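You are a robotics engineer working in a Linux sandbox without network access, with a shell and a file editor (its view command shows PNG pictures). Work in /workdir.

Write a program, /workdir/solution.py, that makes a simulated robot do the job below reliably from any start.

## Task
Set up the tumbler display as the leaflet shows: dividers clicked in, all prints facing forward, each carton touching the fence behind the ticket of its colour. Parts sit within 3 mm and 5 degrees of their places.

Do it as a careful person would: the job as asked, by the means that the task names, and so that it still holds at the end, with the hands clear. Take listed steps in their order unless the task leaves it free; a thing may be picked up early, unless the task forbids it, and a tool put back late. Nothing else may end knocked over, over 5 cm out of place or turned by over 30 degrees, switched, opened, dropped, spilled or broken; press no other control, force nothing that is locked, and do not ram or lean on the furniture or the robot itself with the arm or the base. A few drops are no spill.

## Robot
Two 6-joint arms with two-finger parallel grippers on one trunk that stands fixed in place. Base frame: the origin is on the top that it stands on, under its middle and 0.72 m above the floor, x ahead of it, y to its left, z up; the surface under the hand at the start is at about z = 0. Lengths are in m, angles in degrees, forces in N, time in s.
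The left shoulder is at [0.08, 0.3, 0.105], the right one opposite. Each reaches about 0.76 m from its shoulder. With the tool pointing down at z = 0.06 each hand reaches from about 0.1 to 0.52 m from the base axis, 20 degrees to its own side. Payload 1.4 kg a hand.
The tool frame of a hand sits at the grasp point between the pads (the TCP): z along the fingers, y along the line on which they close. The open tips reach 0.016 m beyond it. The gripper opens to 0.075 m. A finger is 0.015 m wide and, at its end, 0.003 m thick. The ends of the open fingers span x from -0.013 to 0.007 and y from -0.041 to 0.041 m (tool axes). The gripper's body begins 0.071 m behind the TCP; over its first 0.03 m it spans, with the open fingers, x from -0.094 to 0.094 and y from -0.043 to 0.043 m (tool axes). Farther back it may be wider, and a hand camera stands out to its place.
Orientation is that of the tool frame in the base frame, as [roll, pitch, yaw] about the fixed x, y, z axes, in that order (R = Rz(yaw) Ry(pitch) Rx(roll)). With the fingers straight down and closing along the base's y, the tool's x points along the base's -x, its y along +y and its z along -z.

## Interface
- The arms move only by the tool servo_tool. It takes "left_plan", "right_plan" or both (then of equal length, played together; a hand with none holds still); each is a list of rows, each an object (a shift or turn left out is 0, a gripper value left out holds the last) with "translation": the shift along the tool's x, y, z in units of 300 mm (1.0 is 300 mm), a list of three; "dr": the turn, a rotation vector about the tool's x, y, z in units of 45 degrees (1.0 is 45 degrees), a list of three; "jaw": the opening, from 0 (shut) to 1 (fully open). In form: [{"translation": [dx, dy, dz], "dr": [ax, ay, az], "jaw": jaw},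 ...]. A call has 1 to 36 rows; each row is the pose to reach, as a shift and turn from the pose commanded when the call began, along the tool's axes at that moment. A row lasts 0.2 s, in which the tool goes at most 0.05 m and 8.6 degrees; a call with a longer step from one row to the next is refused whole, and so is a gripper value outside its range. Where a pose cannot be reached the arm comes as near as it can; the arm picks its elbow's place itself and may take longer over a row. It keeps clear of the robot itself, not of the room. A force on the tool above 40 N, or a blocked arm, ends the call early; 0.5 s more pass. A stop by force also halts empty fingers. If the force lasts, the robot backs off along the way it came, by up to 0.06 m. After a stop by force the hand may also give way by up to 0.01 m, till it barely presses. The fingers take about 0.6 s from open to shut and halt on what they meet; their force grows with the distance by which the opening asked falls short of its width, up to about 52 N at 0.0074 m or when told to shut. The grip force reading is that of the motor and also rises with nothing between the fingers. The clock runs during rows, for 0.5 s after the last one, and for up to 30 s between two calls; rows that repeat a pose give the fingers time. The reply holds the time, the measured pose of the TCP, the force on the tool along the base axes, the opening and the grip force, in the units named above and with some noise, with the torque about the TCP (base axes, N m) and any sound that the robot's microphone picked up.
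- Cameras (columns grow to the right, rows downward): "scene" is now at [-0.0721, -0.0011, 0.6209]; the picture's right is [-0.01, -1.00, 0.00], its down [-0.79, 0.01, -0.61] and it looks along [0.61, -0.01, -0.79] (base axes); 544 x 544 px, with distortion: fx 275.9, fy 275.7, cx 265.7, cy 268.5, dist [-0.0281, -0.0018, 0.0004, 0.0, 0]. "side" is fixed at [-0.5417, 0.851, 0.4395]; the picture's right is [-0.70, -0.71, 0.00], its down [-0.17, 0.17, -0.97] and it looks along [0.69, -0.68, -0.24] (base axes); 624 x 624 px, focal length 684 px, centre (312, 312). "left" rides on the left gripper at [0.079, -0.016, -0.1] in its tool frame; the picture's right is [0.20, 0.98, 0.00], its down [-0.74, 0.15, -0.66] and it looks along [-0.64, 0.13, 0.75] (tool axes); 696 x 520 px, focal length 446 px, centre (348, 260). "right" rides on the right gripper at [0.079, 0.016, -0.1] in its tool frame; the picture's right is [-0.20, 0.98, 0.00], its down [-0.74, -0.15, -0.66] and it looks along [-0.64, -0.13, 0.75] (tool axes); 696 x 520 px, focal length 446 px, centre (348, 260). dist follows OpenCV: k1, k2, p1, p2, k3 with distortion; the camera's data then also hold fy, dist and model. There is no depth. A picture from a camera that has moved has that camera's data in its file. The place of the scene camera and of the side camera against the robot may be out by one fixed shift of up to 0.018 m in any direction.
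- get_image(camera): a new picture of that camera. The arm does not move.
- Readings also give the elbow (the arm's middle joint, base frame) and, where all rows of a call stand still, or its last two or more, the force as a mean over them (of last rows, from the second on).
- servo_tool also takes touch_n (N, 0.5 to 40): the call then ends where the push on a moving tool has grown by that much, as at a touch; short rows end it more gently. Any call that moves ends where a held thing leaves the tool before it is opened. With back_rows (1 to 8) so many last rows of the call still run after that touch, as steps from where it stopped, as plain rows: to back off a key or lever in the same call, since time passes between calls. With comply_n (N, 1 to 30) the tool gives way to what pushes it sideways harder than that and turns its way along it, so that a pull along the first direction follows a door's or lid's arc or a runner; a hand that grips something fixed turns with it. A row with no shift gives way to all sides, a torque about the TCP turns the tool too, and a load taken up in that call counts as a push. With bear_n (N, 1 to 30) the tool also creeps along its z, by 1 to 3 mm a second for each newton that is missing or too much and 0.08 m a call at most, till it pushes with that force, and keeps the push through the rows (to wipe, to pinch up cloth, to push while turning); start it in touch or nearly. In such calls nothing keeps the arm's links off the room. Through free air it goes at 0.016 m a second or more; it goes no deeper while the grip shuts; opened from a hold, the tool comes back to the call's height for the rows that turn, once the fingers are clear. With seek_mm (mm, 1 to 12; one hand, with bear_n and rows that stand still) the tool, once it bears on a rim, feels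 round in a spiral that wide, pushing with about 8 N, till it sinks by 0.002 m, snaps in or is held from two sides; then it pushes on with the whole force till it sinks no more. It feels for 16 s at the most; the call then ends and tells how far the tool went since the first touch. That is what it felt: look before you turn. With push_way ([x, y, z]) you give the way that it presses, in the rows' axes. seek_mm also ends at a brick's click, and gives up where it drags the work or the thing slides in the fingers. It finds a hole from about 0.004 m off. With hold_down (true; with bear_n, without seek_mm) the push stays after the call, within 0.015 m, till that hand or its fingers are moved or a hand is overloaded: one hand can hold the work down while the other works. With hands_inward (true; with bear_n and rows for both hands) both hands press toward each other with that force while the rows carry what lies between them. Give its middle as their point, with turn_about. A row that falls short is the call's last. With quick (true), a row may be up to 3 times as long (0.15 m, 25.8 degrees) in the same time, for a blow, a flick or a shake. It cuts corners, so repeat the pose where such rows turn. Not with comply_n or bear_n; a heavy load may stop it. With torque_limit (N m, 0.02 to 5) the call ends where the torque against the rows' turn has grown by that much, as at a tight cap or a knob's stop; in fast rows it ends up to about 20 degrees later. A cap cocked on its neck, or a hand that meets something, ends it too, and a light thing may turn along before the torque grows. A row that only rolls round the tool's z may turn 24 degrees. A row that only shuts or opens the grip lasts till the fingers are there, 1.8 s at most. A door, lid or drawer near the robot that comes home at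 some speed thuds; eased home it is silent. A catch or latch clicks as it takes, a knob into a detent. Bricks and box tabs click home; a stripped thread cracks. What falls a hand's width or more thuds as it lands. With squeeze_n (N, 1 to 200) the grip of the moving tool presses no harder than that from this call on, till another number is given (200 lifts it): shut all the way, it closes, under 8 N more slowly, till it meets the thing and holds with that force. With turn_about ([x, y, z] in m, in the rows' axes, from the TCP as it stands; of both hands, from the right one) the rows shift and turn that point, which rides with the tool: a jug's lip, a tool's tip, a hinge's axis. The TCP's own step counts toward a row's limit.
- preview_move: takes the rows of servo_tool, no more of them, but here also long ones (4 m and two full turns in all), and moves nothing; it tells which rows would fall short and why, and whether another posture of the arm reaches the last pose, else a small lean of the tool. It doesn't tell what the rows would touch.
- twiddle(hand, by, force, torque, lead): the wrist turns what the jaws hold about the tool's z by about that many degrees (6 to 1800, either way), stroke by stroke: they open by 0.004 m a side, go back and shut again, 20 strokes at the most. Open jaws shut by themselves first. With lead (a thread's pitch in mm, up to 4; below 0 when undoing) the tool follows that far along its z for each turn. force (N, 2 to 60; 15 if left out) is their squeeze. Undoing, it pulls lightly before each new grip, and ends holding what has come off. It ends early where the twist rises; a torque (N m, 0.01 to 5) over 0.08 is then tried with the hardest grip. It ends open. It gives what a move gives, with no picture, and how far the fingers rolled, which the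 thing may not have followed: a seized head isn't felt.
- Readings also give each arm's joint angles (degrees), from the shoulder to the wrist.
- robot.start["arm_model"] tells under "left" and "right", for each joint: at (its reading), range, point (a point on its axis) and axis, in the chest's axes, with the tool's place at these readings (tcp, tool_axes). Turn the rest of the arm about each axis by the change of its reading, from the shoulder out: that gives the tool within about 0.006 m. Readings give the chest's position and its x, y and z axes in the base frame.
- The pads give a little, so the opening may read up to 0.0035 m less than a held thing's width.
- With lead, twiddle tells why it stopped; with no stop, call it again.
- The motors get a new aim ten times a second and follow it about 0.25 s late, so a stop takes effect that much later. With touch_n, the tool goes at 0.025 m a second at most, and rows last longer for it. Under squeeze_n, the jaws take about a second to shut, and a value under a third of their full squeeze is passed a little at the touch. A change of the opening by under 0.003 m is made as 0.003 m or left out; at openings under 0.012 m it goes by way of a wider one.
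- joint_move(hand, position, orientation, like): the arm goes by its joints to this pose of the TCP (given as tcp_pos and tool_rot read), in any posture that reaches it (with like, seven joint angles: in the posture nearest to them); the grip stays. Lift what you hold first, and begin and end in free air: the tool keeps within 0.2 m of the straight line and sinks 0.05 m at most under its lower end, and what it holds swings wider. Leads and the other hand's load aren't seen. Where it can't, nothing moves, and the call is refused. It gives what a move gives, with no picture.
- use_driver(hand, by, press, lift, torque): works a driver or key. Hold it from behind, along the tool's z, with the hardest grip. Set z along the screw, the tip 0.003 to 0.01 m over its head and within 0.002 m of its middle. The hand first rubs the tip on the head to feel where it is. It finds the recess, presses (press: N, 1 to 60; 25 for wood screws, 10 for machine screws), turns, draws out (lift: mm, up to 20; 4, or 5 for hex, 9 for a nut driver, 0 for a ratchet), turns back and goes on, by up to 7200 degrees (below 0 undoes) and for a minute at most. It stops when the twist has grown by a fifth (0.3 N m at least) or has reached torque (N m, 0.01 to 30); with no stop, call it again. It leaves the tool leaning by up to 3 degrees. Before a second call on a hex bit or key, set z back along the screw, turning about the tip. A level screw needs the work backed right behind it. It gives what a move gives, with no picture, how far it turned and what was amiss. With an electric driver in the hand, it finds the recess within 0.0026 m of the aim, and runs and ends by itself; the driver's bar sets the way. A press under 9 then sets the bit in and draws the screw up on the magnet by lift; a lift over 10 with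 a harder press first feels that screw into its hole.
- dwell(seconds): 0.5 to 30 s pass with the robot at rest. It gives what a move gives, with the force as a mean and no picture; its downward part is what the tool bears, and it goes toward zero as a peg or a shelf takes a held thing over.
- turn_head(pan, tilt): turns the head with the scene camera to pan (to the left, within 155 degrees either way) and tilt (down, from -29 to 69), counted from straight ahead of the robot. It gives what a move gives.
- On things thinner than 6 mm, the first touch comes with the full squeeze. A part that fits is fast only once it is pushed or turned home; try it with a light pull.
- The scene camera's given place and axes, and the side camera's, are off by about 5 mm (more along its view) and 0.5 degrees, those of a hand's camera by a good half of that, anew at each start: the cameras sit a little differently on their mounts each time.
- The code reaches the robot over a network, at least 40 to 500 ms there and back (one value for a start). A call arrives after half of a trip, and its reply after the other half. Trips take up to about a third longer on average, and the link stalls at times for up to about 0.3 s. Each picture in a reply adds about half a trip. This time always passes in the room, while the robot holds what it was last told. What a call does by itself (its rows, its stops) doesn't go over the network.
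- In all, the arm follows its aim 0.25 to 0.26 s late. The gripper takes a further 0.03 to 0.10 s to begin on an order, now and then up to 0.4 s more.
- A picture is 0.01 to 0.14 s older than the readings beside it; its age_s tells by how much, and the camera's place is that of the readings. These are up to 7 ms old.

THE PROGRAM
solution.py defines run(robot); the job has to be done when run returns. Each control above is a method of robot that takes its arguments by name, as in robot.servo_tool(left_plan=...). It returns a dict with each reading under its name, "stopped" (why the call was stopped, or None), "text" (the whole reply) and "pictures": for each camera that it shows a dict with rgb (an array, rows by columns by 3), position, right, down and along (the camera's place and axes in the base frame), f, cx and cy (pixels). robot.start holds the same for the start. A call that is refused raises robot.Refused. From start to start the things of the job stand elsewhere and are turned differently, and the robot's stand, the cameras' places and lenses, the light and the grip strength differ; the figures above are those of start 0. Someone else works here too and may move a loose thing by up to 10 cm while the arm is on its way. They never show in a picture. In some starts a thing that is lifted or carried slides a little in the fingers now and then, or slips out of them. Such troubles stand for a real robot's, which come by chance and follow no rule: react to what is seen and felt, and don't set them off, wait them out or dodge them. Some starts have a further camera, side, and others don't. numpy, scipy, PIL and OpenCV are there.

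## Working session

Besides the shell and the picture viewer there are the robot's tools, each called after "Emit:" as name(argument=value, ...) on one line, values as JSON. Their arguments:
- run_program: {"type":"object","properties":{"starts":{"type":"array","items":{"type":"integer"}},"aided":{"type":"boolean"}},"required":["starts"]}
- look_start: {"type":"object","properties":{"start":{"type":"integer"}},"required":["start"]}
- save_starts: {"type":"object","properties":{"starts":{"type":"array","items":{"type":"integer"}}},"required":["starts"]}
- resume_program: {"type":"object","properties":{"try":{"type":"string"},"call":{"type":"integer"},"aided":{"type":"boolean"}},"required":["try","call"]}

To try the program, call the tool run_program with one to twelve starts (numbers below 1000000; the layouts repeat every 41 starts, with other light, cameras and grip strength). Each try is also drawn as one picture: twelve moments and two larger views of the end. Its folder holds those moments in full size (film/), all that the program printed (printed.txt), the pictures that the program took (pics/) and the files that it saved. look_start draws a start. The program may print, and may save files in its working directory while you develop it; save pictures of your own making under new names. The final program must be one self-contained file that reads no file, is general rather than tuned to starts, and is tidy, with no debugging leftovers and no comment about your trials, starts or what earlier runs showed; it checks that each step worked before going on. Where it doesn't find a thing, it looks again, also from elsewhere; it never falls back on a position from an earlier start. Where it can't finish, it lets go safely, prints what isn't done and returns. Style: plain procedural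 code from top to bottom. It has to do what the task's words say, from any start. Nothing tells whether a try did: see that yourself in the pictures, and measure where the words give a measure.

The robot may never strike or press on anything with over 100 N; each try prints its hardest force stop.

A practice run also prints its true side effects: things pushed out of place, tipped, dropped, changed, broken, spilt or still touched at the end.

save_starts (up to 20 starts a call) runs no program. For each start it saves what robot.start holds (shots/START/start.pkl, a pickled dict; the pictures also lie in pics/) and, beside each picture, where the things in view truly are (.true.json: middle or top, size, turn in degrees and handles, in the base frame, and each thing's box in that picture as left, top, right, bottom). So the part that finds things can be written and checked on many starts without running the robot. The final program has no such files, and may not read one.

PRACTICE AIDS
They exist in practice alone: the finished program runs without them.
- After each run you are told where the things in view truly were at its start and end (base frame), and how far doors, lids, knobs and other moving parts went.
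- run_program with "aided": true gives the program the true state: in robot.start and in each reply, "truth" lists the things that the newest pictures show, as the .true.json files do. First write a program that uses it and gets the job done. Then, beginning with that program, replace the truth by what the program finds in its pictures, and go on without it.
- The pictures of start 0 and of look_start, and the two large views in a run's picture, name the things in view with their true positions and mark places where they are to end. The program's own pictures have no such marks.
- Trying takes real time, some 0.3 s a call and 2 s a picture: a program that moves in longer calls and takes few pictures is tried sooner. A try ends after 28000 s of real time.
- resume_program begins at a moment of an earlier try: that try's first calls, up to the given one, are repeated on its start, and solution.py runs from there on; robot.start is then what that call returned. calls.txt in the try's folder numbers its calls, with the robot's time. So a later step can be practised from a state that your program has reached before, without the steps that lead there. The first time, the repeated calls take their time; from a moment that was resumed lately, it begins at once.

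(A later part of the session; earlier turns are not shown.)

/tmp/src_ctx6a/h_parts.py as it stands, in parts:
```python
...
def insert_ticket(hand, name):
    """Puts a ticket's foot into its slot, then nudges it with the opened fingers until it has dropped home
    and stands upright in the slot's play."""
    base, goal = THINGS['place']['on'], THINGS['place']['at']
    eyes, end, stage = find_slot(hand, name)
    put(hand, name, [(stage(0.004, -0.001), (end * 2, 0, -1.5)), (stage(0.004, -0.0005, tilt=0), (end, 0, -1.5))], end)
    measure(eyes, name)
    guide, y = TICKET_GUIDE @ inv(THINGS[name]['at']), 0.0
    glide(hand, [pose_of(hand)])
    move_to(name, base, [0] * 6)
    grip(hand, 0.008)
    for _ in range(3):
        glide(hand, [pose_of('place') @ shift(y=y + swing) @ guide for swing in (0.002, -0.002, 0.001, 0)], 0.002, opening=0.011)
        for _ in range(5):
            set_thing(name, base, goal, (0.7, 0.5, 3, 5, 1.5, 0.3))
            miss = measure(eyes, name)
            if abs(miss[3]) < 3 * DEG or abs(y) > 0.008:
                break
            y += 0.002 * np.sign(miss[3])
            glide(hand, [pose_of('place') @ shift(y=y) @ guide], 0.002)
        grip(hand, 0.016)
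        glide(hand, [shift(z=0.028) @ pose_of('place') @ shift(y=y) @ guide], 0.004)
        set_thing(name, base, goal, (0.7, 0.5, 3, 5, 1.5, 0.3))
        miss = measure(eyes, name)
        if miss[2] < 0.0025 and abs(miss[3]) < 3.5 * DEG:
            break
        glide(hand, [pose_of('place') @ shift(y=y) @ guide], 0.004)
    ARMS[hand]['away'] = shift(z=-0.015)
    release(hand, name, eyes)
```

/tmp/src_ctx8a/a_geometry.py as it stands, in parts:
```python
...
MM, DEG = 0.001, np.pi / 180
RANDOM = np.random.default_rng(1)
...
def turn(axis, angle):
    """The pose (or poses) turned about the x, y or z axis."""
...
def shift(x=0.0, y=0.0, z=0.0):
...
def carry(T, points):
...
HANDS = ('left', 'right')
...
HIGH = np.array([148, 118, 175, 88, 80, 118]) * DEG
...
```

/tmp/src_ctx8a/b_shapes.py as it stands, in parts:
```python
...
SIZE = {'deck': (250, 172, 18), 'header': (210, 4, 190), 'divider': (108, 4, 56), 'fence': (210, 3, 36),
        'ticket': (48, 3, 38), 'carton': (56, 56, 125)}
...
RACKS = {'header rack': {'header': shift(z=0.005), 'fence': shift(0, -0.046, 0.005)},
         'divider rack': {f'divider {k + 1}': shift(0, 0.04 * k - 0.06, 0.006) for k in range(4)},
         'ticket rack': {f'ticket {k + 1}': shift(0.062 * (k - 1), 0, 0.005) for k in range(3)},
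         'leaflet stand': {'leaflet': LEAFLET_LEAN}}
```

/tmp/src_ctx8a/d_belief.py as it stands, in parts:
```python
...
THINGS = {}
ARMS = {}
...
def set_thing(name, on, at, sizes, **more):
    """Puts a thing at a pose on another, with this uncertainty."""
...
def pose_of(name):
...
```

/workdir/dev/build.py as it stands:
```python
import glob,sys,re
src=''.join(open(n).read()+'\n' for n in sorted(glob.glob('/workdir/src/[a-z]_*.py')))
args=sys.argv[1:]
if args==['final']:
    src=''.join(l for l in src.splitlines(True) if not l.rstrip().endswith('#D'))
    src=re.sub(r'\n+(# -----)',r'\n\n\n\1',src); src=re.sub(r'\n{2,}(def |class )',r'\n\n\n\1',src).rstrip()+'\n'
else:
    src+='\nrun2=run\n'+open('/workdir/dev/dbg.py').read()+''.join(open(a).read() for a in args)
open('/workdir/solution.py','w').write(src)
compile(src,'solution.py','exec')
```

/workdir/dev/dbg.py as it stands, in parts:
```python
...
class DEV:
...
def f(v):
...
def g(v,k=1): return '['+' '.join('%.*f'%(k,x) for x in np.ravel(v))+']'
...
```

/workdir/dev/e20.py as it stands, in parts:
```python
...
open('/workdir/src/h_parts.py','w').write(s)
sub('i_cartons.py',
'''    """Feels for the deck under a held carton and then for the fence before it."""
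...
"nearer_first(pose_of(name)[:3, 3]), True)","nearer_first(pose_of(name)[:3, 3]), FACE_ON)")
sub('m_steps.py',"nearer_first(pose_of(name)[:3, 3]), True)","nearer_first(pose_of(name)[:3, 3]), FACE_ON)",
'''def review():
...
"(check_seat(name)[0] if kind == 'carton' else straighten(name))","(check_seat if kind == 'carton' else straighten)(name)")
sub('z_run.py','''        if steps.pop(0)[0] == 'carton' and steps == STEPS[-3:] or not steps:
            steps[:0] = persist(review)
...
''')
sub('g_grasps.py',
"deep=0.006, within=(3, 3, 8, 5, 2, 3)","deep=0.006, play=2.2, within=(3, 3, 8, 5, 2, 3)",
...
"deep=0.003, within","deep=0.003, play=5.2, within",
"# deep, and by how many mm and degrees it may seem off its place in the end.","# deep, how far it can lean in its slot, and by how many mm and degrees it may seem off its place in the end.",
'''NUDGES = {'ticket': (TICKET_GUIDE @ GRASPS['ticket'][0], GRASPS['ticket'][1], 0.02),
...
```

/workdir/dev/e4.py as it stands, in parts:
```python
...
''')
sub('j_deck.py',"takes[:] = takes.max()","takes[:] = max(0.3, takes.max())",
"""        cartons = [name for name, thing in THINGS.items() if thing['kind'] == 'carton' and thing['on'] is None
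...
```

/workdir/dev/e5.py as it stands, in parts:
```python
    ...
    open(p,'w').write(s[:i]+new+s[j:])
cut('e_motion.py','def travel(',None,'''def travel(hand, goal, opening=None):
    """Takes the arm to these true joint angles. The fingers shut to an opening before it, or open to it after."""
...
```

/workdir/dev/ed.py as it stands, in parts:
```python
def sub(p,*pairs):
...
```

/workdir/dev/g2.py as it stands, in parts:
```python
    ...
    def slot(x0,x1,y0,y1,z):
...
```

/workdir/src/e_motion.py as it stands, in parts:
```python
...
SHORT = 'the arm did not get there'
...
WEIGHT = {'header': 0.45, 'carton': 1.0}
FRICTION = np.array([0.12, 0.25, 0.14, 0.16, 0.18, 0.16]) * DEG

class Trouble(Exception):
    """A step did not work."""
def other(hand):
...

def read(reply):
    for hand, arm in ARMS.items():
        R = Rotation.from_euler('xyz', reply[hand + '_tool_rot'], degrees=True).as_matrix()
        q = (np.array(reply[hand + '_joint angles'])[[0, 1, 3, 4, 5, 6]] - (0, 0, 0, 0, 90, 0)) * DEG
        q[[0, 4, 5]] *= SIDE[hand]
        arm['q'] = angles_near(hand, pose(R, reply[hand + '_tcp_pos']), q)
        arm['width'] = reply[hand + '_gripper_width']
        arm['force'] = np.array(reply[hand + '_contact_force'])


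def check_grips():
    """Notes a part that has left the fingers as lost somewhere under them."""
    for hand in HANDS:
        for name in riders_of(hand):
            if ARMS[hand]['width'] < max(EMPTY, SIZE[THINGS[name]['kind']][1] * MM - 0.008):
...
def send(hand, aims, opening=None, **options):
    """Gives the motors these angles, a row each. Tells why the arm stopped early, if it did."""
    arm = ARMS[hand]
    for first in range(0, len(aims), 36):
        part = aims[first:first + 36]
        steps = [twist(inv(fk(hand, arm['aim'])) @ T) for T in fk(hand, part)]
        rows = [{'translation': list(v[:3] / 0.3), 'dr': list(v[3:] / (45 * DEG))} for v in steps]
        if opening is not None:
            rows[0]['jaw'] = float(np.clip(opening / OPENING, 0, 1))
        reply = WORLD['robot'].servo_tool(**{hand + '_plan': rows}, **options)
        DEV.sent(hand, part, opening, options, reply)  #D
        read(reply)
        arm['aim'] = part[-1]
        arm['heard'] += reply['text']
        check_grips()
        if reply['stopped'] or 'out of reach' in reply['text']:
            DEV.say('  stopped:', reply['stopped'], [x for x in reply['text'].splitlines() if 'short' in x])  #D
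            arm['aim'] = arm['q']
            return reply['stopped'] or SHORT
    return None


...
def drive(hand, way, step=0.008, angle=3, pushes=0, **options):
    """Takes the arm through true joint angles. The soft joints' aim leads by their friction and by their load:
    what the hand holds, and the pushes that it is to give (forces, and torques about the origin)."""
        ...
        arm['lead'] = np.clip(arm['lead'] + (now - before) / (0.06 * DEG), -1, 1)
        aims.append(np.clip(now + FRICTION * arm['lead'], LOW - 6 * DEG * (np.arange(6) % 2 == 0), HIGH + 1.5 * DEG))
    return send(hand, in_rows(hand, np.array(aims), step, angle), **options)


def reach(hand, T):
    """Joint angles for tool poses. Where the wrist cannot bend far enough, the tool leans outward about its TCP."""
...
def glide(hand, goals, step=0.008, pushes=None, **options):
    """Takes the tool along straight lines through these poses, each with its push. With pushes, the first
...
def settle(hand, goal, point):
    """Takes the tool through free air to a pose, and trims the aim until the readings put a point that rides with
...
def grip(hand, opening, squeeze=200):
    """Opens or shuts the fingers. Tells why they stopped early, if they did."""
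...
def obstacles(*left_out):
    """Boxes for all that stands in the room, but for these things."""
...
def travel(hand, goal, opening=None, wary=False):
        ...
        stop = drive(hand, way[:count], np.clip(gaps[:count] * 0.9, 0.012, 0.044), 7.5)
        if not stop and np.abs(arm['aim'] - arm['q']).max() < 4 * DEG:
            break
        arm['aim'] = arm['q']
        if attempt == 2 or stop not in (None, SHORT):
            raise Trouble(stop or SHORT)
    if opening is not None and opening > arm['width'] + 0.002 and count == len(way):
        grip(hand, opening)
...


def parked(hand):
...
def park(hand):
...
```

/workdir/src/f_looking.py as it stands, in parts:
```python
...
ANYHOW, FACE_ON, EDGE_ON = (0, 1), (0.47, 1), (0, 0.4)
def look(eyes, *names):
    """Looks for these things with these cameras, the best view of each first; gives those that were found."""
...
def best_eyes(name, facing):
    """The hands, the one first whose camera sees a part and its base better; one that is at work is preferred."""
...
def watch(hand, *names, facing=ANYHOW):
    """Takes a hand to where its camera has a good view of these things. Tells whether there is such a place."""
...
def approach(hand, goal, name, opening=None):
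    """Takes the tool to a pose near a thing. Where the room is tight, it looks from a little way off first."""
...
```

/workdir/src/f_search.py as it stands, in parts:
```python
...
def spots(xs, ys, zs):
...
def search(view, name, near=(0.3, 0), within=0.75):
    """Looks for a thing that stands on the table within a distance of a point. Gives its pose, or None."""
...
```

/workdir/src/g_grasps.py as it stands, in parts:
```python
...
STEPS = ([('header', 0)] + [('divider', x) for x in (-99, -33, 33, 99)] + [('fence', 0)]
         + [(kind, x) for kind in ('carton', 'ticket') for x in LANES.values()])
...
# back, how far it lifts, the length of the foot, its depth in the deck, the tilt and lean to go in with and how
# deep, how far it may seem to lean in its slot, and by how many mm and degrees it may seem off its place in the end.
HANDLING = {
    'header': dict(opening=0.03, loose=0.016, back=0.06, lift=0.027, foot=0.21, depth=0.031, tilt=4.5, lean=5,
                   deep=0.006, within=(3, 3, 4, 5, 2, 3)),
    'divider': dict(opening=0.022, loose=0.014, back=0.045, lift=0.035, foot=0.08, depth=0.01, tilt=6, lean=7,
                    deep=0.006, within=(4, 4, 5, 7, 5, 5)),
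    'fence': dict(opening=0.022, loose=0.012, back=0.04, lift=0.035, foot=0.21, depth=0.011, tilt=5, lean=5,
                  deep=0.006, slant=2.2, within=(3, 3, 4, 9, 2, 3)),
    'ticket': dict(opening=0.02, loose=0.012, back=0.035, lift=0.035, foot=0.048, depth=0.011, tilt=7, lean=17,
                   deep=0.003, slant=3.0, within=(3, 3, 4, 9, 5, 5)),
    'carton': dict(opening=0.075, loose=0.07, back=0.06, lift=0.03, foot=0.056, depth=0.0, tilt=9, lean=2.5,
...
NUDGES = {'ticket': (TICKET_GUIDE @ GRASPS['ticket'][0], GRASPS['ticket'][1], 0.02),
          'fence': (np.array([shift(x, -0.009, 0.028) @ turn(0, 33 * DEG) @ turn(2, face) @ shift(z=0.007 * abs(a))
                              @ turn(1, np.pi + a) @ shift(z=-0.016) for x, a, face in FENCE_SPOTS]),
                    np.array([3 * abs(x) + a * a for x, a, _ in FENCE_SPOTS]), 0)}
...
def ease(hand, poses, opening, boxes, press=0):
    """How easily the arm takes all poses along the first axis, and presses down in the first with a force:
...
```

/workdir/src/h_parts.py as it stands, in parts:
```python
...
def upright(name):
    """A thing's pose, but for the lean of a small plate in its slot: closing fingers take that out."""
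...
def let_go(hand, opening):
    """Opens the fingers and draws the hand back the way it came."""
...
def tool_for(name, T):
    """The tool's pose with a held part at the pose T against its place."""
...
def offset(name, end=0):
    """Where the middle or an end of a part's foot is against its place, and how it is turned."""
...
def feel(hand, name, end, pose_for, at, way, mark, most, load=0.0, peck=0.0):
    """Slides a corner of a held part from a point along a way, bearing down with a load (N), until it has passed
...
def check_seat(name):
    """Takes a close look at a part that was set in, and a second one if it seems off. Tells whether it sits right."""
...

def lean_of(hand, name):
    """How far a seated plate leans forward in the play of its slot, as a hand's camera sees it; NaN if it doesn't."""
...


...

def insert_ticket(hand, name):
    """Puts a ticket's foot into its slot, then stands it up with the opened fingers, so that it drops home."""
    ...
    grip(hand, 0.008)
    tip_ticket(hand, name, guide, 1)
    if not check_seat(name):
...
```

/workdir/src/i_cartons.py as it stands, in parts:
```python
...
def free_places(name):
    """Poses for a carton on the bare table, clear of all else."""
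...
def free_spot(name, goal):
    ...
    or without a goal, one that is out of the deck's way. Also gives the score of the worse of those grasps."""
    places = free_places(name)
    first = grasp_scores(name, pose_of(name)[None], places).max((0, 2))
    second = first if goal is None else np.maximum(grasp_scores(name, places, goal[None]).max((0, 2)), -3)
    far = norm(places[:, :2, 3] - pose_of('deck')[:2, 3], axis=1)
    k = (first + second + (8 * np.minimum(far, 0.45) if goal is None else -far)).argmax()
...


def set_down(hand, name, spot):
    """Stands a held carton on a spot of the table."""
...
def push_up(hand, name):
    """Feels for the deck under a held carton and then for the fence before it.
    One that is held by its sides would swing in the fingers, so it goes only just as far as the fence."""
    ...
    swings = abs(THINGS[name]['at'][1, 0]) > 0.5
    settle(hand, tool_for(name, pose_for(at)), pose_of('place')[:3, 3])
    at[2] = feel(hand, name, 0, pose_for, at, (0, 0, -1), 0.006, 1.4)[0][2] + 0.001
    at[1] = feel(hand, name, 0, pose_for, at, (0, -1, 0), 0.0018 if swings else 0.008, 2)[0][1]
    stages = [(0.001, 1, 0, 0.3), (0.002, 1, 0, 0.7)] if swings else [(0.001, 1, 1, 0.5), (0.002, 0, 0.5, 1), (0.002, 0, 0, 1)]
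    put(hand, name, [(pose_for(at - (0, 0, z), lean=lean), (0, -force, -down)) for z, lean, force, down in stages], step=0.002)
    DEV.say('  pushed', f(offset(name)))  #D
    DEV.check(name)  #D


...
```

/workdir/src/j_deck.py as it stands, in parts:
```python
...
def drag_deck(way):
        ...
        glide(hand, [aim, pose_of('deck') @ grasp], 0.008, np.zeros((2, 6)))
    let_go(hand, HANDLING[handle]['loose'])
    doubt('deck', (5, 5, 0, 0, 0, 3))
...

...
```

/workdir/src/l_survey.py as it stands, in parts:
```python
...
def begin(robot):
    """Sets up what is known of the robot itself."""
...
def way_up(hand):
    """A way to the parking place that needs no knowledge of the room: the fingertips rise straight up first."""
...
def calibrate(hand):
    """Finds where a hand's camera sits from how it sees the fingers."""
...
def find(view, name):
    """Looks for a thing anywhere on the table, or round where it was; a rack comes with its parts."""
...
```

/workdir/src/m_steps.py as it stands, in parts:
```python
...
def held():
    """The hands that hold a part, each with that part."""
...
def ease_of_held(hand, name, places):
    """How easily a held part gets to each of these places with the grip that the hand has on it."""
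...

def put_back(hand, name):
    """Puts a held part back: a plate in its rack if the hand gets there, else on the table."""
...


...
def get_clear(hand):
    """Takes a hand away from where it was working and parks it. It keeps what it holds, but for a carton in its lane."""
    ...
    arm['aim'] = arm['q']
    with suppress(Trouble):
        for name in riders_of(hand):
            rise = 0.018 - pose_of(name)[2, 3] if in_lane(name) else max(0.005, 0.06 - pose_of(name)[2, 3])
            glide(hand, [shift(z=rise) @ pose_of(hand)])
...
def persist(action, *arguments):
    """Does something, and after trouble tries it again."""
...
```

```bash
cd /workdir/dev; export PYTHONPATH=/workdir/dev; head -22 ../src/a_geometry.py; grep -n 'def spots' -A5 ../src/*.py; python3 - <<'E'
from ed import sub
sub('e_motion.py',
"""        read(reply)
        arm['aim'] = part[-1]
        arm['heard'] += reply['text']
        check_grips()
        if reply['stopped'] or 'out of reach' in reply['text']:
            DEV.say('  stopped:', reply['stopped'], [x for x in reply['text'].splitlines() if 'short' in x])  #D
            arm['aim'] = arm['q']
            return reply['stopped'] or SHORT
""","""        read(reply)
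        short = re.search(r'out of reach.*?row (\\d+)', reply['text'])
        if reply['stopped']:
            arm['aim'] = arm['q']
        elif short:
            arm.update(aim=np.vstack([arm['aim'], part])[:int(short[1]) + 1][-2:].mean(0), adrift=True)
        else:
            arm['aim'] = part[-1]
        arm['heard'] += reply['text']
        check_grips()
        if reply['stopped'] or short:
            DEV.say('  stopped:', reply['stopped'], [x for x in reply['text'].splitlines() if 'short' in x])  #D
            return reply['stopped'] or SHORT
""",
'''    """Gives the motors these angles, a row each. Tells why the arm stopped early, if it did."""''',
'''    """Gives the motors these angles, a row each. Tells why the arm stopped early, if it did.
    After a row that fell short, the aim is known only roughly until the arm next rests in free air."""''',
"LOW - 6 * DEG * (np.arange(6) % 2 == 0), HIGH + 1.5 * DEG))","LOW - RESERVE, HIGH + RESERVE))",
"FRICTION = np.array","RESERVE = np.array([0, 0, 6, 0, 6, 0]) * DEG\nFRICTION = np.array",
"""        if not stop and np.abs(arm['aim'] - arm['q']).max() < 4 * DEG:
            break
        arm['aim'] = arm['q']
        if attempt == 2 or stop not in (None, SHORT):
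            raise Trouble(stop or SHORT)
""","""        arrived = not stop and np.abs(arm['aim'] - arm['q']).max() < 4 * DEG
        if arm.pop('adrift', False) or not (arrived or stop):
            arm['aim'] = arm['q'] + FRICTION * arm['lead']
        if arrived:
            break
        if attempt == 2 or stop not in (None, SHORT):
            raise Trouble(stop or SHORT)
""")
sub('j_deck.py',"let_go(hand, HANDLING[handle]['loose'])","let_go(hand, HANDLING[handle]['opening'])")
sub('m_steps.py',
"""def put_back(hand, name):""",'''def lay_down(hand, name):
    """Puts a held part on a free spot of the table."""
    places = free_places(name)
    set_down(hand, name, places[ease_of_held(hand, name, places).argmax()])


def put_back(hand, name):''',
"""    else:
        places = free_places(name)
        set_down(hand, name, places[ease_of_held(hand, name, places).argmax()])
""","""    else:
        lay_down(hand, name)
""",
"""    arm['aim'] = arm['q']
    with suppress""","""    with suppress""")
sub('z_run.py',"""    with suppress(Trouble):
        persist(lambda: [put_back(hand, name) for hand, name in held()])
""","""    for action in (put_back, lay_down):
        with suppress(Trouble):
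            persist(lambda: [action(hand, name) for hand, name in held()])
""")
s=open('../src/h_parts.py').read()
a=s.index('def lean_of'); b=s.index('def insert_ticket')
s=s[:a]+'''def top_of(hand, name):
    """How far forward the top of a seated plate leans in the play of its slot, as a hand's camera sees it;
    NaN if it doesn't."""
    thing = THINGS[name]
    set_thing(name, thing['on'], thing['home'], (0.7, 0.4, 0.4, 4.2, 0.3, 0.3))
    found = name in look([hand], thing['on'], name)
    top = inv(thing['home']) @ thing['at'] @ shift(z=SIZE[thing['kind']][2] * MM)
    DEV.say('  lean', name, found, g(-top[1, 3] / MM), ARMS[hand]['width'])  #D
    DEV.check(name)  #D
    return -top[1, 3] if found else np.nan


def leans(name):
    """Looks along a seated plate from two places. Tells whether it leans by nearly all of its play; for the fence,
    which the cartons back, only forward counts."""
    tops = []
    for hand in np.repeat(best_eyes(name, EDGE_ON), 2):
        if len(tops) < 2:
            park(other(hand))
            top = top_of(hand, name) if watch(hand, name, THINGS[name]['on'], facing=EDGE_ON) else np.nan
            tops += [] if np.isnan(top) else [top]
    top = sum(tops) / max(1, len(tops))
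    return top > 0.0014 if name == 'fence' else abs(top) > 0.002


def tip_ticket(hand, name, guide):
    """Rocks a ticket between the opened fingers, so that it drops home, and leans it back as far as it goes.
    Then the hand stands still and the fingers close by steps, until the ticket is just past upright.
    That draws its foot to the middle of the slot, where it can't lean far to either side."""
    ARMS[hand]['away'] = inv(guide) @ shift(z=0.03) @ guide
    swinging = shift(z=-0.096 - carry(guide, spots((-13, 7), [0], [16]))[:, 2].min()) @ guide
    for _ in range(3):
        for opening, y in ((0.013, 2.5), (0.013, -2.5), (0.013, 7), (0.013, 2.5), (0.024, -3.5)):
            if abs(ARMS[hand]['width'] - opening) > 0.002:
                grip(hand, opening)
            glide(hand, [pose_of('place') @ shift(z=0.125) @ turn(0, y / 96) @ swinging], 0.002)
        start, moved = top_of(hand, name), 0
        while moved < 0.0037 and opening > 0.006:
            step = min(1.85 * (0.0042 - moved), 0.005)
            if step < 0.004:
                grip(hand, opening + 0.004)
            opening -= step
            grip(hand, opening)
            moved = top_of(hand, name) - start
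        grip(hand, 0.02)
        if 0.0035 < top_of(hand, name) - start < 0.0049:
            break
    let_go(hand, 0.02)


def nudge_plate(name):
    """Brings a hand to a plate that leans, and stands it up: a ticket between the opened fingers, the fence
    with the shut ones from the front, each time a little farther. Tells whether a hand gets there."""
    thing = THINGS[name]
    guides, dislike, opening = NUDGES[thing['kind']]
    tools = pose_of('place') @ guides
    eases = np.array([ease(hand, np.stack([tools, shift(z=0.03) @ tools]), opening, obstacles(name)) for hand in HANDS])
    if eases.max() <= 0:
        return False
    liking = eases - 0.5 * dislike + RANDOM.uniform(0, 0.15, eases.shape) - 0.2 * np.c_[[parked(hand) for hand in HANDS]]
    k, chosen = np.unravel_index(np.where(eases > 0, liking, -9).argmax(), eases.shape)
    hand, guide = HANDS[k], guides[chosen]
    DEV.say('NUDGE', name, hand, f(guide), eases.max())  #D
    park(other(hand))
    approach(hand, pose_of('place') @ shift(z=0.03) @ guide, name, opening)
    ARMS[hand]['away'] = inv(guide) @ shift(0, -0.012 * (name == 'fence'), 0.03) @ guide
    advance = [(0, 0.0055 + 0.0015 * thing['nudges'], 0)] * (name == 'fence')
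    for at in [(0, 0, 0.016), (0, 0, 0)] + advance:
        look([hand], thing['on'], name)
        goal = pose_of('place') @ shift(*at) @ guide
        settle(hand, goal, (goal @ shift(z=0.016))[:3, 3])
    thing['nudges'] += 1
    if name == 'fence':
        DEV.check(name)  #D
        let_go(hand, 0)
    else:
        tip_ticket(hand, name, guide)
    return True


def straighten(name):
    """Nudges a seated plate for as long as it leans in its slot, three times at the most. The fence is nudged once
    in any case, for the cartons leave it leaning forward."""
    thing = THINGS[name]
    while not check_seat(name) or name == 'fence' and not thing['nudges'] or leans(name):
        if thing['nudges'] >= 3 or not nudge_plate(name):
            print(f'The {name} may lean in its slot.')
            return


'''+s[b:]
s=s.replace("tip_ticket(hand, name, guide, 1)","tip_ticket(hand, name, guide)")
open('../src/h_parts.py','w').write(s)
sub('g_grasps.py',"deep=0.006, slant=2.2,","deep=0.006,","deep=0.003, slant=3.0,","deep=0.003,",
"# deep, how far it may seem to lean in its slot, and by how many mm","# deep, and by how many mm")
sub('i_cartons.py',
'''    """Feels for the deck under a held carton and then for the fence before it.''',
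'''    """Feels for the dividers on both sides of a held carton, for the deck under it and then for the fence before it.''',
"""    settle(hand, tool_for(name, pose_for(at)), pose_of('place')[:3, 3])
""","""    settle(hand, tool_for(name, pose_for(at)), pose_of('place')[:3, 3])
    sides = [feel(hand, name, 0, pose_for, at, (way, 0, 0), 0.008, 1.4)[0][0] + 0.03 * offset(name)[4] for way in (1, -1)]
    DEV.say('  sides', g(np.array(sides) / MM))  #D
    if 0.004 < sides[0] - sides[1] < 0.0095:
        THINGS['place']['at'] = THINGS['place']['at'] @ shift(np.mean(sides))
    settle(hand, tool_for(name, pose_for(at)), pose_of('place')[:3, 3])
""")
E
```

```text
from contextlib import suppress
from functools import partial

import cv2
import numpy as np
from numpy.linalg import inv, norm
from scipy.ndimage import grey_erosion
from scipy.optimize import linear_sum_assignment
from scipy.spatial.transform import Rotation

MM, DEG = 0.001, np.pi / 180
RANDOM = np.random.default_rng(1)

# ---------------------------------------------------------------- poses


def turn(axis, angle):
    """The pose (or poses) turned about the x, y or z axis."""
    angle = np.asarray(angle, float)
    T = np.zeros(angle.shape + (4, 4))
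    i, j = (axis + 1) % 3, (axis + 2) % 3
    T[..., axis, axis] = T[..., 3, 3] = 1
../src/f_search.py:10:def spots(xs, ys, zs):
../src/f_search.py-11-    return np.array(np.meshgrid(xs, ys, zs)).reshape(3, -1).T * MM
../src/f_search.py-12-
../src/f_search.py-13-
../src/f_search.py-14-def marks_of(name):
../src/f_search.py-15-    """Points on a thing with the paints that they may show. The first set is the most telling."""
```

```bash
cd /workdir/dev; export PYTHONPATH=/workdir/dev; sed -i '1i import re' ../src/a_geometry.py; cat > exp2.py <<'E'

def run2(robot):
    begin(robot)
    for hand in HANDS:
        drive(hand, way_up(hand), 0.025, 7)
        calibrate(hand)
    persist(get_to_know)
    for k in (3,2,1):
        persist(do_step, STEPS[-k:])
    persist(review,'ticket')
    for name in RACKS['ticket rack']:
        set_thing('place','deck',THINGS[name]['home'],[0]*6)
        persist(nudge_plate,name)
    for hand in HANDS: get_clear(hand)
E
python3 build.py exp2.py; python3 names.py | grep -v 'shadows\|unused . \|unused .* in ' | head -20; grep -n "adrift\|slant\|leaning(\|lean_of" ../src/*.py | cut -c1-120
```

```text
unused globals {'grasp_set', '_', 'time', 'restore', 'setup_truth', 'os'}
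long lines [149, 579, 580, 613, 828, 929, 974, 978, 1013, 1067, 1089, 1187, 1346, 1396, 1398, 1410, 1434, 1467, 1680, 1681, 1708, 1709, 1752, 1839, 2227, 2230, 2237, 2250, 2255, 2266, 2292, 2296, 2297, 2298, 2308, 2312, 2321] 2341
../src/e_motion.py:58:            arm.update(aim=np.vstack([arm['aim'], part])[:int(short[1]) + 1][-2:].mean(0), adrift=
../src/e_motion.py:227:        if arm.pop('adrift', False) or not (arrived or stop):
```

Emit:
run_program(starts=[263,264], aided=true)

```text
start 263: the program ran to its end; ended at 1344 s after 1001 calls; force stops 0; side effects: none; picture: runs/032_start263/film.png
truly, at the start (base frame, m): display deck middle [0.265, -0.25, 0.019], turned -91.0 degrees; front fence middle [0.388, 0.05, 0.023], turned -90.0 degrees; header board middle [0.434, 0.05, 0.1], turned -90.0 degrees; little tumbler carton middle [0.401, -0.547, 0.063], turned 93.0 degrees; yellow price ticket middle [0.22, -0.53, 0.024], turned -90.0 degrees; little tumbler carton middle [0.36, -0.654, 0.063], turned 34.0 degrees; pink price ticket middle [0.22, -0.592, 0.024], turned -90.0 degrees; little tumbler carton middle [0.381, -0.432, 0.063], turned 122.0 degrees; blue price ticket middle [0.22, -0.468, 0.024], turned -90.0 degrees; lane divider middle [0.26, 0.08, 0.034], turned -90.0 degrees; lane divider middle [0.26, 0.04, 0.034], turned -90.0 degrees; lane divider middle [0.26, 0.0, 0.034], turned -90.0 degrees; lane divider middle [0.26, -0.04, 0.034], turned -90.0 degrees; leaflet middle [0.581, -0.475, 0.133], turned -80.0 degrees; tumbler shipping case middle [0.65, 0.26, 0.068], turned -87.0 degrees
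truly, at the end (base frame, m): display deck middle [0.317, -0.205, 0.019], turned -3.0 degrees; front fence middle [0.388, 0.05, 0.023], turned -90.0 degrees; header board middle [0.434, 0.05, 0.1], turned -90.0 degrees; little tumbler carton middle [0.401, -0.547, 0.063], turned 93.0 degrees; yellow price ticket middle [0.247, -0.278, 0.026], turned -3.0 degrees; little tumbler carton middle [0.36, -0.654, 0.063], turned 34.0 degrees; pink price ticket middle [0.313, -0.281, 0.026], turned -3.0 degrees; little tumbler carton middle [0.381, -0.432, 0.063], turned 122.0 degrees; blue price ticket middle [0.378, -0.285, 0.026], turned -3.0 degrees; lane divider middle [0.26, 0.08, 0.034], turned -90.0 degrees; lane divider middle [0.26, 0.04, 0.034], turned -90.0 degrees; lane divider middle [0.26, 0.0, 0.034], turned -90.0 degrees; lane divider middle [0.26, -0.04, 0.034], turned -90.0 degrees

start 264: the program ran to its end; ended at 1054 s after 848 calls; force stops 0; side effects: none; picture: runs/032_start264/film.png
truly, at the start (base frame, m): display deck middle [0.234, -0.198, 0.019], turned -79.0 degrees; front fence middle [0.288, 0.1, 0.023], turned -90.0 degrees; header board middle [0.334, 0.1, 0.1], turned -90.0 degrees; little tumbler carton middle [0.372, -0.471, 0.063], turned 101.0 degrees; yellow price ticket middle [0.12, -0.48, 0.024], turned -90.0 degrees; little tumbler carton middle [0.216, -0.61, 0.063], turned 25.0 degrees; pink price ticket middle [0.12, -0.542, 0.024], turned -90.0 degrees; little tumbler carton middle [0.202, -0.415, 0.063], turned 123.0 degrees; blue price ticket middle [0.12, -0.418, 0.024], turned -90.0 degrees; lane divider middle [0.16, 0.13, 0.034], turned -90.0 degrees; lane divider middle [0.16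, 0.09, 0.034], turned -90.0 degrees; lane divider middle [0.16, 0.05, 0.034], turned -90.0 degrees; lane divider middle [0.16, 0.01, 0.034], turned -90.0 degrees; leaflet middle [0.529, -0.226, 0.133], turned -90.0 degrees; tumbler shipping case middle [0.55, 0.31, 0.068], turned -87.0 degrees
truly, at the end (base frame, m): display deck middle [0.283, -0.151, 0.019], turned -28.0 degrees; front fence middle [0.288, 0.1, 0.023], turned -90.0 degrees; header board middle [0.334, 0.1, 0.1], turned -90.0 degrees; little tumbler carton middle [0.372, -0.471, 0.063], turned 101.0 degrees; yellow price ticket middle [0.189, -0.187, 0.026], turned -28.0 degrees; little tumbler carton middle [0.216, -0.61, 0.063], turned 25.0 degrees; pink price ticket middle [0.248, -0.219, 0.026], turned -28.0 degrees; little tumbler carton middle [0.202, -0.415, 0.063], turned 123.0 degrees; blue price ticket middle [0.305, -0.249, 0.026], turned -28.0 degrees; lane divider middle [0.16, 0.13, 0.034], turned -90.0 degrees; lane divider middle [0.16, 0.09, 0.034], turned -90.0 degrees; lane divider middle [0.16, 0.05, 0.034], turned -90.0 degrees; lane divider middle [0.16, 0.01, 0.034], turned -90.0 degrees
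```

```bash
cd /workdir; cat > dev/tk.py <<'E'
import sys,re
for r in sys.argv[1:]:
    L=open(f'/workdir/runs/{r}/out.txt').read().splitlines(); print('==',r); line=''
    for i,l in enumerate(L):
        if re.match('(PLAN|NUDGE) (ticket|fence)|END .*(ticket|fence)|RAISE',l): print(line); line=l[:16]+(l[l.find('[')+0:l.find(']')+1] if l[0] in 'PN' else l[16:70])+': '
        if l.startswith('  lean'):
            p=l.split(); t=re.search(r'tilt (\d+)',L[i+1]); w=float(p[-1])*1000
            line+=f"{'' if p[-3]=='True' else '?'}{p[-2][1:-1]}t{t[1] if t else '?'}"+(f"@{w:.0f} " if w<70 else f"(far{p[2] if p[1]=='ticket' else 'F'}) ")
    print(line)
E
python3 dev/tk.py 032_start263 032_start264
```

```text
== 032_start263

PLAN ticket 2 -6[0.0 0.0 36.2 | -0.0 -172.5 -0.0]: -2.9t5@24 -3.0t5@19 2.9t5@14 2.9t5@20 -2.9t5@24 -2.9t5@19 2.9t5@14 2.9t5@20 -3.0t5@24 -2.9t5@19 3.0t5@14 2.9t5@20 
PLAN ticket 3 0 [0.0 0.0 36.2 | 0.0 172.5 0.0]: -2.8t5@24 -2.8t5@19 3.0t5@14 3.0t5@20 -2.9t5@24 -2.7t5@19 2.9t5@14 3.0t5@20 -2.9t5@24 -2.8t5@19 3.0t5@14 2.8t5@20 
PLAN ticket 1 66[0.0 0.0 36.2 | 0.0 172.5 0.0]: -2.9t5@24 -2.4t4@19 2.9t5@14 2.9t5@20 -2.9t5@24 -2.9t5@19 2.9t5@14 3.0t5@20 -2.9t5@24 -2.9t5@19 2.8t5@14 2.6t5@20 2.8t5(far1) 2.6t5(far1) 
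NUDGE ticket 1 r[6.0 -4.8 45.8 | 2.2 169.5 32.9]: -2.9t5@24 -2.9t5@19 2.9t5@14 2.9t5@20 -2.9t5@24 -2.8t5@19 3.0t5@14 2.9t5@20 -2.9t5@24 -2.9t5@19 2.9t5@14 2.9t5@20 2.6t5(far1) 2.9t5(far1) 
NUDGE ticket 1 r[0.0 -4.8 45.8 | 2.2 169.5 32.9]: -2.9t5@24 -2.9t5@19 2.9t5@14 2.9t5@20 -2.9t5@24 -2.8t5@19 2.9t5@14 3.0t5@20 -2.9t5@24 -2.8t5@19 2.9t5@14 2.9t5@20 2.9t5(far1) 2.9t5(far1) 
NUDGE ticket 1 r[0.0 -4.8 45.8 | 2.2 169.5 32.9]: -2.9t5@24 -2.9t5@19 2.9t5@14 2.9t5@20 -2.9t5@24 -2.9t5@19 3.0t5@14 3.0t5@20 -2.9t5@24 -2.9t5@19 2.9t5@14 2.9t5@20 3.2t5(far1) 3.0t5(far1) 3.0t5(far2) 2.9t5(far2) 
NUDGE ticket 2 r[0.0 -4.8 45.8 | 2.2 -169.5 -32.9]: -2.9t5@24 -3.0t5@19 2.9t5@14 2.9t5@20 -2.9t5@24 -2.9t5@19 2.8t5@14 2.8t5@20 -2.9t5@24 -2.9t5@19 2.9t5@14 2.9t5@20 2.9t5(far2) 2.9t5(far2) 
NUDGE ticket 2 r[0.0 -4.8 45.8 | 2.2 -169.5 -32.9]: -2.9t5@24 -2.7t5@19 2.9t5@14 2.9t5@20 -2.9t5@24 -3.0t5@19 3.0t5@14 2.9t5@20 -2.9t5@24 -2.9t5@19 3.0t5@14 2.9t5@20 2.9t5(far2) 3.0t5(far2) 
NUDGE ticket 2 r[6.0 -5.1 46.5 | 0.0 176.7 34.3]: -3.0t5@24 1.2t2@19 1.2t2@19 1.4t2(far2) 1.3t2(far2) 2.9t5(far3) 3.1t5(far3) 
NUDGE ticket 3 r[0.0 -4.8 45.8 | 2.2 169.5 32.9]: -2.9t5@24 -2.7t5@19 2.9t5@14 3.0t5@20 -2.8t5@24 -2.0t3@19 2.9t5@14 2.9t5@20 -2.8t5@24 -2.9t5@19 2.9t5@14 2.9t5@20 2.9t5(far3) 2.9t5(far3) 
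NUDGE ticket 3 r[0.0 -4.3 44.4 | 6.0 154.9 30.1]: -2.8t5@24 -2.8t5@19 3.0t5@14 3.0t5@20 -2.9t5@24 -2.9t5@19 3.0t5@14 3.0t5@20 -2.8t5@24 -2.8t5@19 2.4t4@14 2.4t4@20 2.3t4(far3) 2.4t4(far3) 
NUDGE ticket 3 r[0.0 -4.3 44.4 | 6.0 154.9 30.1]: -2.9t5@24 -0.8t2@19 -0.5t0@15 1.1t2@12 1.3t2@20 1.3t2(far3) 1.3t2(far3) 
NUDGE ticket 1 r[-6.0 -4.8 45.8 | 2.2 169.5 32.9]: -2.9t5@24 -2.6t5@19 1.5t2@14 1.5t2@20 
NUDGE ticket 2 r[0.0 -4.8 45.8 | 2.2 -169.5 -32.9]: -2.9t5@24 -2.5t5@19 2.9t5@14 3.0t5@20 -2.9t5@24 -2.9t5@19 2.9t5@14 2.8t5@20 -2.9t5@24 -2.9t5@19 3.0t5@14 3.0t5@20 
NUDGE ticket 3 r[-6.0 -4.8 45.8 | 2.2 169.5 32.9]: -2.8t5@24 -3.0t5@19 2.9t5@14 2.9t5@20 -2.9t5@24 -2.9t5@19 3.0t5@14 2.9t5@20 -2.9t5@24 -2.4t4@19 3.0t5@14 2.9t5@20 
END front fence [57.6 258.4 23.0] tilt 0 yaw -87: 
END yellow price ticket [-66.1 -76.6 26.0] tilt 5 yaw 0: 
END pink price ticket [-0.0 -76.1 26.0] tilt 5 yaw 0: 
END blue price ticket [65.1 -76.7 26.0] tilt 2 yaw 0: 
== 032_start264

PLAN ticket 2 -6[0.0 0.0 37.0 | 0.0 180.0 0.0]: -2.9t5@24 -2.9t5@19 2.8t5@14 2.9t5@20 -3.0t5@24 -3.0t5@19 2.8t5@14 2.8t5@20 -3.0t5@24 -2.9t5@19 2.8t5@14 2.8t5@20 
PLAN ticket 3 0 [0.0 0.0 36.2 | 0.0 172.5 0.0]: -2.9t5@24 -2.9t5@19 2.9t5@14 3.0t5@20 -2.9t5@24 -3.0t5@19 2.9t5@14 2.9t5@20 -2.9t5@24 -2.9t5@19 2.9t5@14 2.9t5@20 
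PLAN ticket 1 66[0.0 0.0 34.7 | -0.0 -157.5 -0.0]: -2.9t5@24 -3.0t5@19 -3.0t5@14 2.4t5@8 2.8t5@20 -3.1t5@24 -3.0t5@20 -3.0t5@14 2.8t5@9 2.8t5@20 -3.0t5@24 -3.0t5@19 -3.0t5@14 2.8t5@10 2.8t5@20 3.1t5(far1) 2.7t5(far1) 
NUDGE ticket 1 r[0.0 -4.5 45.1 | 4.2 -162.2 -31.5]: -3.0t5@24 -3.0t5@19 2.8t5@14 2.9t5@20 -3.0t5@24 -3.0t5@19 2.8t5@14 2.8t5@20 -2.9t5@24 -3.0t5@19 2.7t5@14 2.7t5@20 2.8t5(far1) 3.1t5(far1) 
NUDGE ticket 1 r[0.0 -4.8 45.8 | 2.2 -169.5 -32.9]: -3.0t5@24 -2.8t5@19 2.8t5@14 2.8t5@20 -3.0t5@24 -2.7t5@19 2.9t5@14 2.7t5@20 -3.0t5@24 1.0t2@19 1.0t2@19 1.5t2(far1) 1.1t2(far1) 3.0t5(far2) 3.1t5(far2) 
NUDGE ticket 2 r[0.0 -4.8 45.8 | 2.2 -169.5 -32.9]: -3.0t5@24 -3.1t5@19 2.8t5@14 2.8t5@20 -3.0t5@24 1.2t2@19 1.2t2@19 1.2t2(far2) 1.3t2(far2) 3.4t5(far3) 3.3t5(far3) 
NUDGE ticket 3 r[0.0 -4.8 45.8 | 2.2 169.5 32.9]: -2.9t5@24 -2.8t5@19 2.9t5@14 2.9t5@20 -2.9t5@24 -2.5t5@19 2.9t5@14 2.9t5@20 -3.0t5@24 0.4t0@19 0.4t0@17 0.3t0@15 0.2t0@14 2.2t4@12 2.2t4@20 2.2t4(far3) 2.3t4(far3) 
NUDGE ticket 3 r[0.0 -4.5 45.1 | 4.2 162.2 31.5]: -2.9t5@24 -2.4t5@19 2.6t5@14 2.6t5@20 -2.9t5@24 -2.9t5@19 2.9t5@14 2.9t5@20 -2.9t5@24 -2.5t5@19 2.8t5@14 2.9t5@20 2.9t5(far3) 2.9t5(far3) 
NUDGE ticket 3 r[0.0 -4.5 45.1 | 4.2 162.2 31.5]: -2.8t5@24 -2.9t5@19 2.9t5@14 2.9t5@20 -2.9t5@24 -2.6t5@19 2.9t5@14 2.9t5@20 -2.9t5@24 -2.9t5@19 2.8t5@14 2.9t5@20 2.8t5(far3) 2.9t5(far3) 
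NUDGE ticket 1 r[0.0 -5.1 46.5 | 0.0 176.7 34.3]: -2.9t5@24 -0.4t1@19 0.3t0@16 0.4t0@14 1.5t3@12 1.5t3@20 
NUDGE ticket 2 r[0.0 -4.3 44.4 | 6.0 -154.9 -30.1]: -2.9t5@24 -2.8t5@19 -0.8t1@14 2.8t5@10 2.8t5@20 -2.9t5@24 -3.1t5@19 2.8t5@14 2.8t5@20 -2.9t5@24 -3.1t5@19 2.6t5@14 2.6t5@20 
NUDGE ticket 3 r[0.0 -5.1 46.5 | 0.0 176.7 34.3]: -3.0t5@24 2.9t5@19 2.8t5@19 -3.0t5@24 2.9t5@19 2.9t5@19 -3.0t5@24 2.8t5@19 2.8t5@19 
END front fence [-113.4 224.0 23.0] tilt 0 yaw -62: 
END yellow price ticket [-66.1 -75.9 26.0] tilt 5 yaw 0: 
END pink price ticket [1.0 -76.5 26.0] tilt 5 yaw 0: 
END blue price ticket [65.4 -76.2 26.0] tilt 3 yaw 0: 
```

```bash
cd /workdir/dev; export PYTHONPATH=/workdir/dev; python3 - <<'E'
from ed import sub
sub('h_parts.py',
"""        while moved < 0.0037 and opening > 0.006:
            step = min(1.85 * (0.0042 - moved), 0.005)
            if step < 0.004:
                grip(hand, opening + 0.004)
            opening -= step
            grip(hand, opening)
            moved = top_of(hand, name) - start
        grip(hand, 0.02)
        if 0.0035 < top_of(hand, name) - start < 0.0049:
""","""        while not moved > 0.0037 and opening > 0.006:
            grip(hand, opening + 0.0031)
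            opening -= 0.0012 if moved > 0.0003 else 0.0016
            grip(hand, opening)
            moved = top_of(hand, name) - start
        grip(hand, 0.02)
        if 0.0035 < top_of(hand, name) - start < 0.0049:
""",
"the fingers close by steps, until","the fingers close by small steps, until")
E
cat > exp2.py <<'E'

def run2(robot):
    begin(robot)
    for hand in HANDS:
        drive(hand, way_up(hand), 0.025, 7)
        calibrate(hand)
    persist(get_to_know)
    for k in (3,2,1):
        persist(do_step, STEPS[-k:])
    for name in RACKS['ticket rack']:
        set_thing('place','deck',THINGS[name]['home'],[0]*6)
        persist(nudge_plate,name)
    for hand in HANDS: get_clear(hand)
E
python3 build.py exp2.py
```

```text
(no output)
```

Emit:
run_program(starts=[263,264], aided=true)

```text
start 263: the program ran to its end; ended at 734 s after 579 calls; force stops 0; side effects: none; picture: runs/033_start263/film.png
truly, at the start (base frame, m): display deck middle [0.265, -0.25, 0.019], turned -91.0 degrees; front fence middle [0.388, 0.05, 0.023], turned -90.0 degrees; header board middle [0.434, 0.05, 0.1], turned -90.0 degrees; little tumbler carton middle [0.401, -0.547, 0.063], turned 93.0 degrees; yellow price ticket middle [0.22, -0.53, 0.024], turned -90.0 degrees; little tumbler carton middle [0.36, -0.654, 0.063], turned 34.0 degrees; pink price ticket middle [0.22, -0.592, 0.024], turned -90.0 degrees; little tumbler carton middle [0.381, -0.432, 0.063], turned 122.0 degrees; blue price ticket middle [0.22, -0.468, 0.024], turned -90.0 degrees; lane divider middle [0.26, 0.08, 0.034], turned -90.0 degrees; lane divider middle [0.26, 0.04, 0.034], turned -90.0 degrees; lane divider middle [0.26, 0.0, 0.034], turned -90.0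 degrees; lane divider middle [0.26, -0.04, 0.034], turned -90.0 degrees; leaflet middle [0.581, -0.475, 0.133], turned -80.0 degrees; tumbler shipping case middle [0.65, 0.26, 0.068], turned -87.0 degrees
truly, at the end (base frame, m): display deck middle [0.307, -0.226, 0.019], turned 53.0 degrees; front fence middle [0.388, 0.05, 0.023], turned -90.0 degrees; header board middle [0.434, 0.05, 0.1], turned -90.0 degrees; little tumbler carton middle [0.401, -0.547, 0.063], turned 93.0 degrees; yellow price ticket middle [0.327, -0.325, 0.026], turned 53.0 degrees; little tumbler carton middle [0.36, -0.654, 0.063], turned 34.0 degrees; pink price ticket middle [0.367, -0.272, 0.026], turned 53.0 degrees; little tumbler carton middle [0.381, -0.432, 0.063], turned 122.0 degrees; blue price ticket middle [0.408, -0.219, 0.026], turned 53.0 degrees; lane divider middle [0.26, 0.08, 0.034], turned -90.0 degrees; lane divider middle [0.26, 0.04, 0.034], turned -90.0 degrees; lane divider middle [0.26, 0.0, 0.034], turned -90.0 degrees; lane divider middle [0.26, -0.04, 0.034], turned -90.0 degrees

start 264: the program ran to its end; ended at 507 s after 391 calls; force stops 0; side effects: none; picture: runs/033_start264/film.png
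truly, at the start (base frame, m): display deck middle [0.234, -0.198, 0.019], turned -79.0 degrees; front fence middle [0.288, 0.1, 0.023], turned -90.0 degrees; header board middle [0.334, 0.1, 0.1], turned -90.0 degrees; little tumbler carton middle [0.372, -0.471, 0.063], turned 101.0 degrees; yellow price ticket middle [0.12, -0.48, 0.024], turned -90.0 degrees; little tumbler carton middle [0.216, -0.61, 0.063], turned 25.0 degrees; pink price ticket middle [0.12, -0.542, 0.024], turned -90.0 degrees; little tumbler carton middle [0.202, -0.415, 0.063], turned 123.0 degrees; blue price ticket middle [0.12, -0.418, 0.024], turned -90.0 degrees; lane divider middle [0.16, 0.13, 0.034], turned -90.0 degrees; lane divider middle [0.16, 0.09, 0.034], turned -90.0 degrees; lane divider middle [0.16, 0.05, 0.034], turned -90.0 degrees; lane divider middle [0.16, 0.01, 0.034], turned -90.0 degrees; leaflet middle [0.529, -0.226, 0.133], turned -90.0 degrees; tumbler shipping case middle [0.55, 0.31, 0.068], turned -87.0 degrees
truly, at the end (base frame, m): display deck middle [0.282, -0.151, 0.019], turned -28.0 degrees; front fence middle [0.288, 0.1, 0.023], turned -90.0 degrees; header board middle [0.334, 0.1, 0.1], turned -90.0 degrees; little tumbler carton middle [0.372, -0.471, 0.063], turned 101.0 degrees; yellow price ticket middle [0.188, -0.187, 0.026], turned -28.0 degrees; little tumbler carton middle [0.216, -0.61, 0.063], turned 25.0 degrees; pink price ticket middle [0.247, -0.218, 0.026], turned -28.0 degrees; little tumbler carton middle [0.202, -0.415, 0.063], turned 123.0 degrees; blue price ticket middle [0.304, -0.249, 0.026], turned -28.0 degrees; lane divider middle [0.16, 0.13, 0.034], turned -90.0 degrees; lane divider middle [0.16, 0.09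, 0.034], turned -90.0 degrees; lane divider middle [0.16, 0.05, 0.034], turned -90.0 degrees; lane divider middle [0.16, 0.01, 0.034], turned -90.0 degrees
```

```bash
cd /workdir; python3 dev/tk.py 033_start263 033_start264 | sed 's/@[0-9]* \(-\?[23].[0-9]t5\)@/ \1@/g'
```

```text
== 033_start263

PLAN ticket 2 -6[0.0 0.0 36.2 | 0.0 172.5 0.0]: -2.8t5 -2.9t5@22 -2.9t5 -2.9t5@19 2.5t5 2.5t5@20 -2.9t5 -2.9t5@22 -2.9t5 -3.0t5@19 1.0t1@17 1.0t1@20 
PLAN ticket 3 0 [0.0 0.0 33.3 | 0.0 142.5 0.0]: -2.8t5 -2.7t5@22 -2.7t5 -2.8t5@19 -2.8t5 -2.7t5@16 -2.8t5 -2.8t5@13 -2.5t5@11 1.5t2@10 1.5t2@20 
PLAN ticket 1 66[0.0 0.0 34.0 | 0.0 150.0 0.0]: -2.7t5 -2.7t5@22 -2.7t5 -2.7t5@19 -2.8t5 -2.7t5@16 -2.9t5@14 0.4t0@13 0.4t0@12 0.4t0@10 0.5t0@10 0.5t0@8 ?-0.0t2@6 ?-0.0t3 3.0t5@20 -2.7t5 -2.7t5@22 -2.7t5 -2.8t5@19 -2.7t5 -2.8t5@16 -2.7t5@14 0.1t0@13 0.3t0@12 0.3t0@10 0.2t0@10 0.3t0@8 1.4t2@6 1.7t3@20 
NUDGE ticket 1 r[0.0 -3.8 43.1 | 9.3 140.3 27.3]: -2.7t5 -2.6t5@23 -2.8t5 -2.7t5@20 1.5t2@18 1.5t2@21 
NUDGE ticket 2 r[0.0 -4.5 45.1 | 4.2 162.2 31.5]: -2.7t5 -2.7t5@23 -2.8t5 -2.8t5@20 -2.8t5@18 -2.0t4@16 0.7t1@15 0.1t0@14 0.1t0@13 0.1t0 2.9t5@9 2.8t5 -2.8t5@24 -2.7t5 -2.8t5@21 -2.8t5 -2.9t5@18 -2.9t5 2.9t5@14 2.9t5 -2.7t5@24 -2.7t5 -2.9t5@21 -2.9t5 -2.9t5@18 -2.8t5 2.8t5@14 2.8t5@20 
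NUDGE ticket 3 r[6.0 -3.8 43.1 | 9.3 140.3 27.3]: -2.8t5 -2.9t5@22 -2.9t5 -2.8t5@19 -2.9t5 -2.9t5@16 1.2t1@14 1.1t1@20 
END front fence [269.2 101.4 23.0] tilt 0 yaw -143: 
END yellow price ticket [-67.0 -75.6 26.0] tilt 5 yaw 0: 
END pink price ticket [-0.6 -75.6 26.0] tilt 1 yaw 0: 
END blue price ticket [66.4 -76.4 26.0] tilt 2 yaw 0: 
== 033_start264

PLAN ticket 2 -6[0.0 0.0 37.0 | 0.0 180.0 0.0]: -2.9t5 -2.9t5@22 -3.0t5 -2.8t5@19 1.7t3@17 1.7t3@20 
PLAN ticket 3 0 [0.0 0.0 36.2 | 0.0 172.5 0.0]: -2.9t5 -2.9t5@22 -2.9t5 -2.9t5@19 -2.0t3@17 1.3t2@16 1.3t2@20 
PLAN ticket 1 66[0.0 0.0 34.7 | -0.0 -157.5 -0.0]: -2.9t5 -2.9t5@22 -2.9t5 -3.0t5@19 -2.9t5 -2.6t5@16 1.3t2@15 1.2t2@20 
NUDGE ticket 1 r[0.0 -4.8 45.8 | 2.2 -169.5 -32.9]: -3.1t5 -3.0t5@23 -2.7t5@21 1.2t2@20 1.2t2@20 
NUDGE ticket 2 r[0.0 -4.8 45.8 | 2.2 -169.5 -32.9]: -3.0t5 -3.0t5@23 1.1t2@21 1.1t2@21 
NUDGE ticket 3 r[0.0 -5.1 46.5 | 0.0 176.7 34.3]: -3.0t5 -2.9t5@23 -2.7t5@21 1.1t1@19 1.0t1@19 
END front fence [-112.5 224.4 23.0] tilt 0 yaw -62: 
END yellow price ticket [-66.1 -75.9 26.0] tilt 2 yaw 0: 
END pink price ticket [0.6 -75.6 26.0] tilt 1 yaw 0: 
END blue price ticket [65.4 -76.2 26.0] tilt 2 yaw 0: 
```

```bash
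cd /workdir/dev; export PYTHONPATH=/workdir/dev; python3 - <<'E'
from ed import sub
sub('h_parts.py',
"""            opening -= 0.0012 if moved > 0.0003 else 0.0016
            grip(hand, opening)
""","""            opening -= RANDOM.uniform(0.001, 0.0014)
            grip(hand, opening, 3)
""",
"""    for _ in range(3):
        for opening, y in""","""    for _ in range(5):
        for opening, y in""")
E
python3 build.py exp2.py
```

```text
(no output)
```

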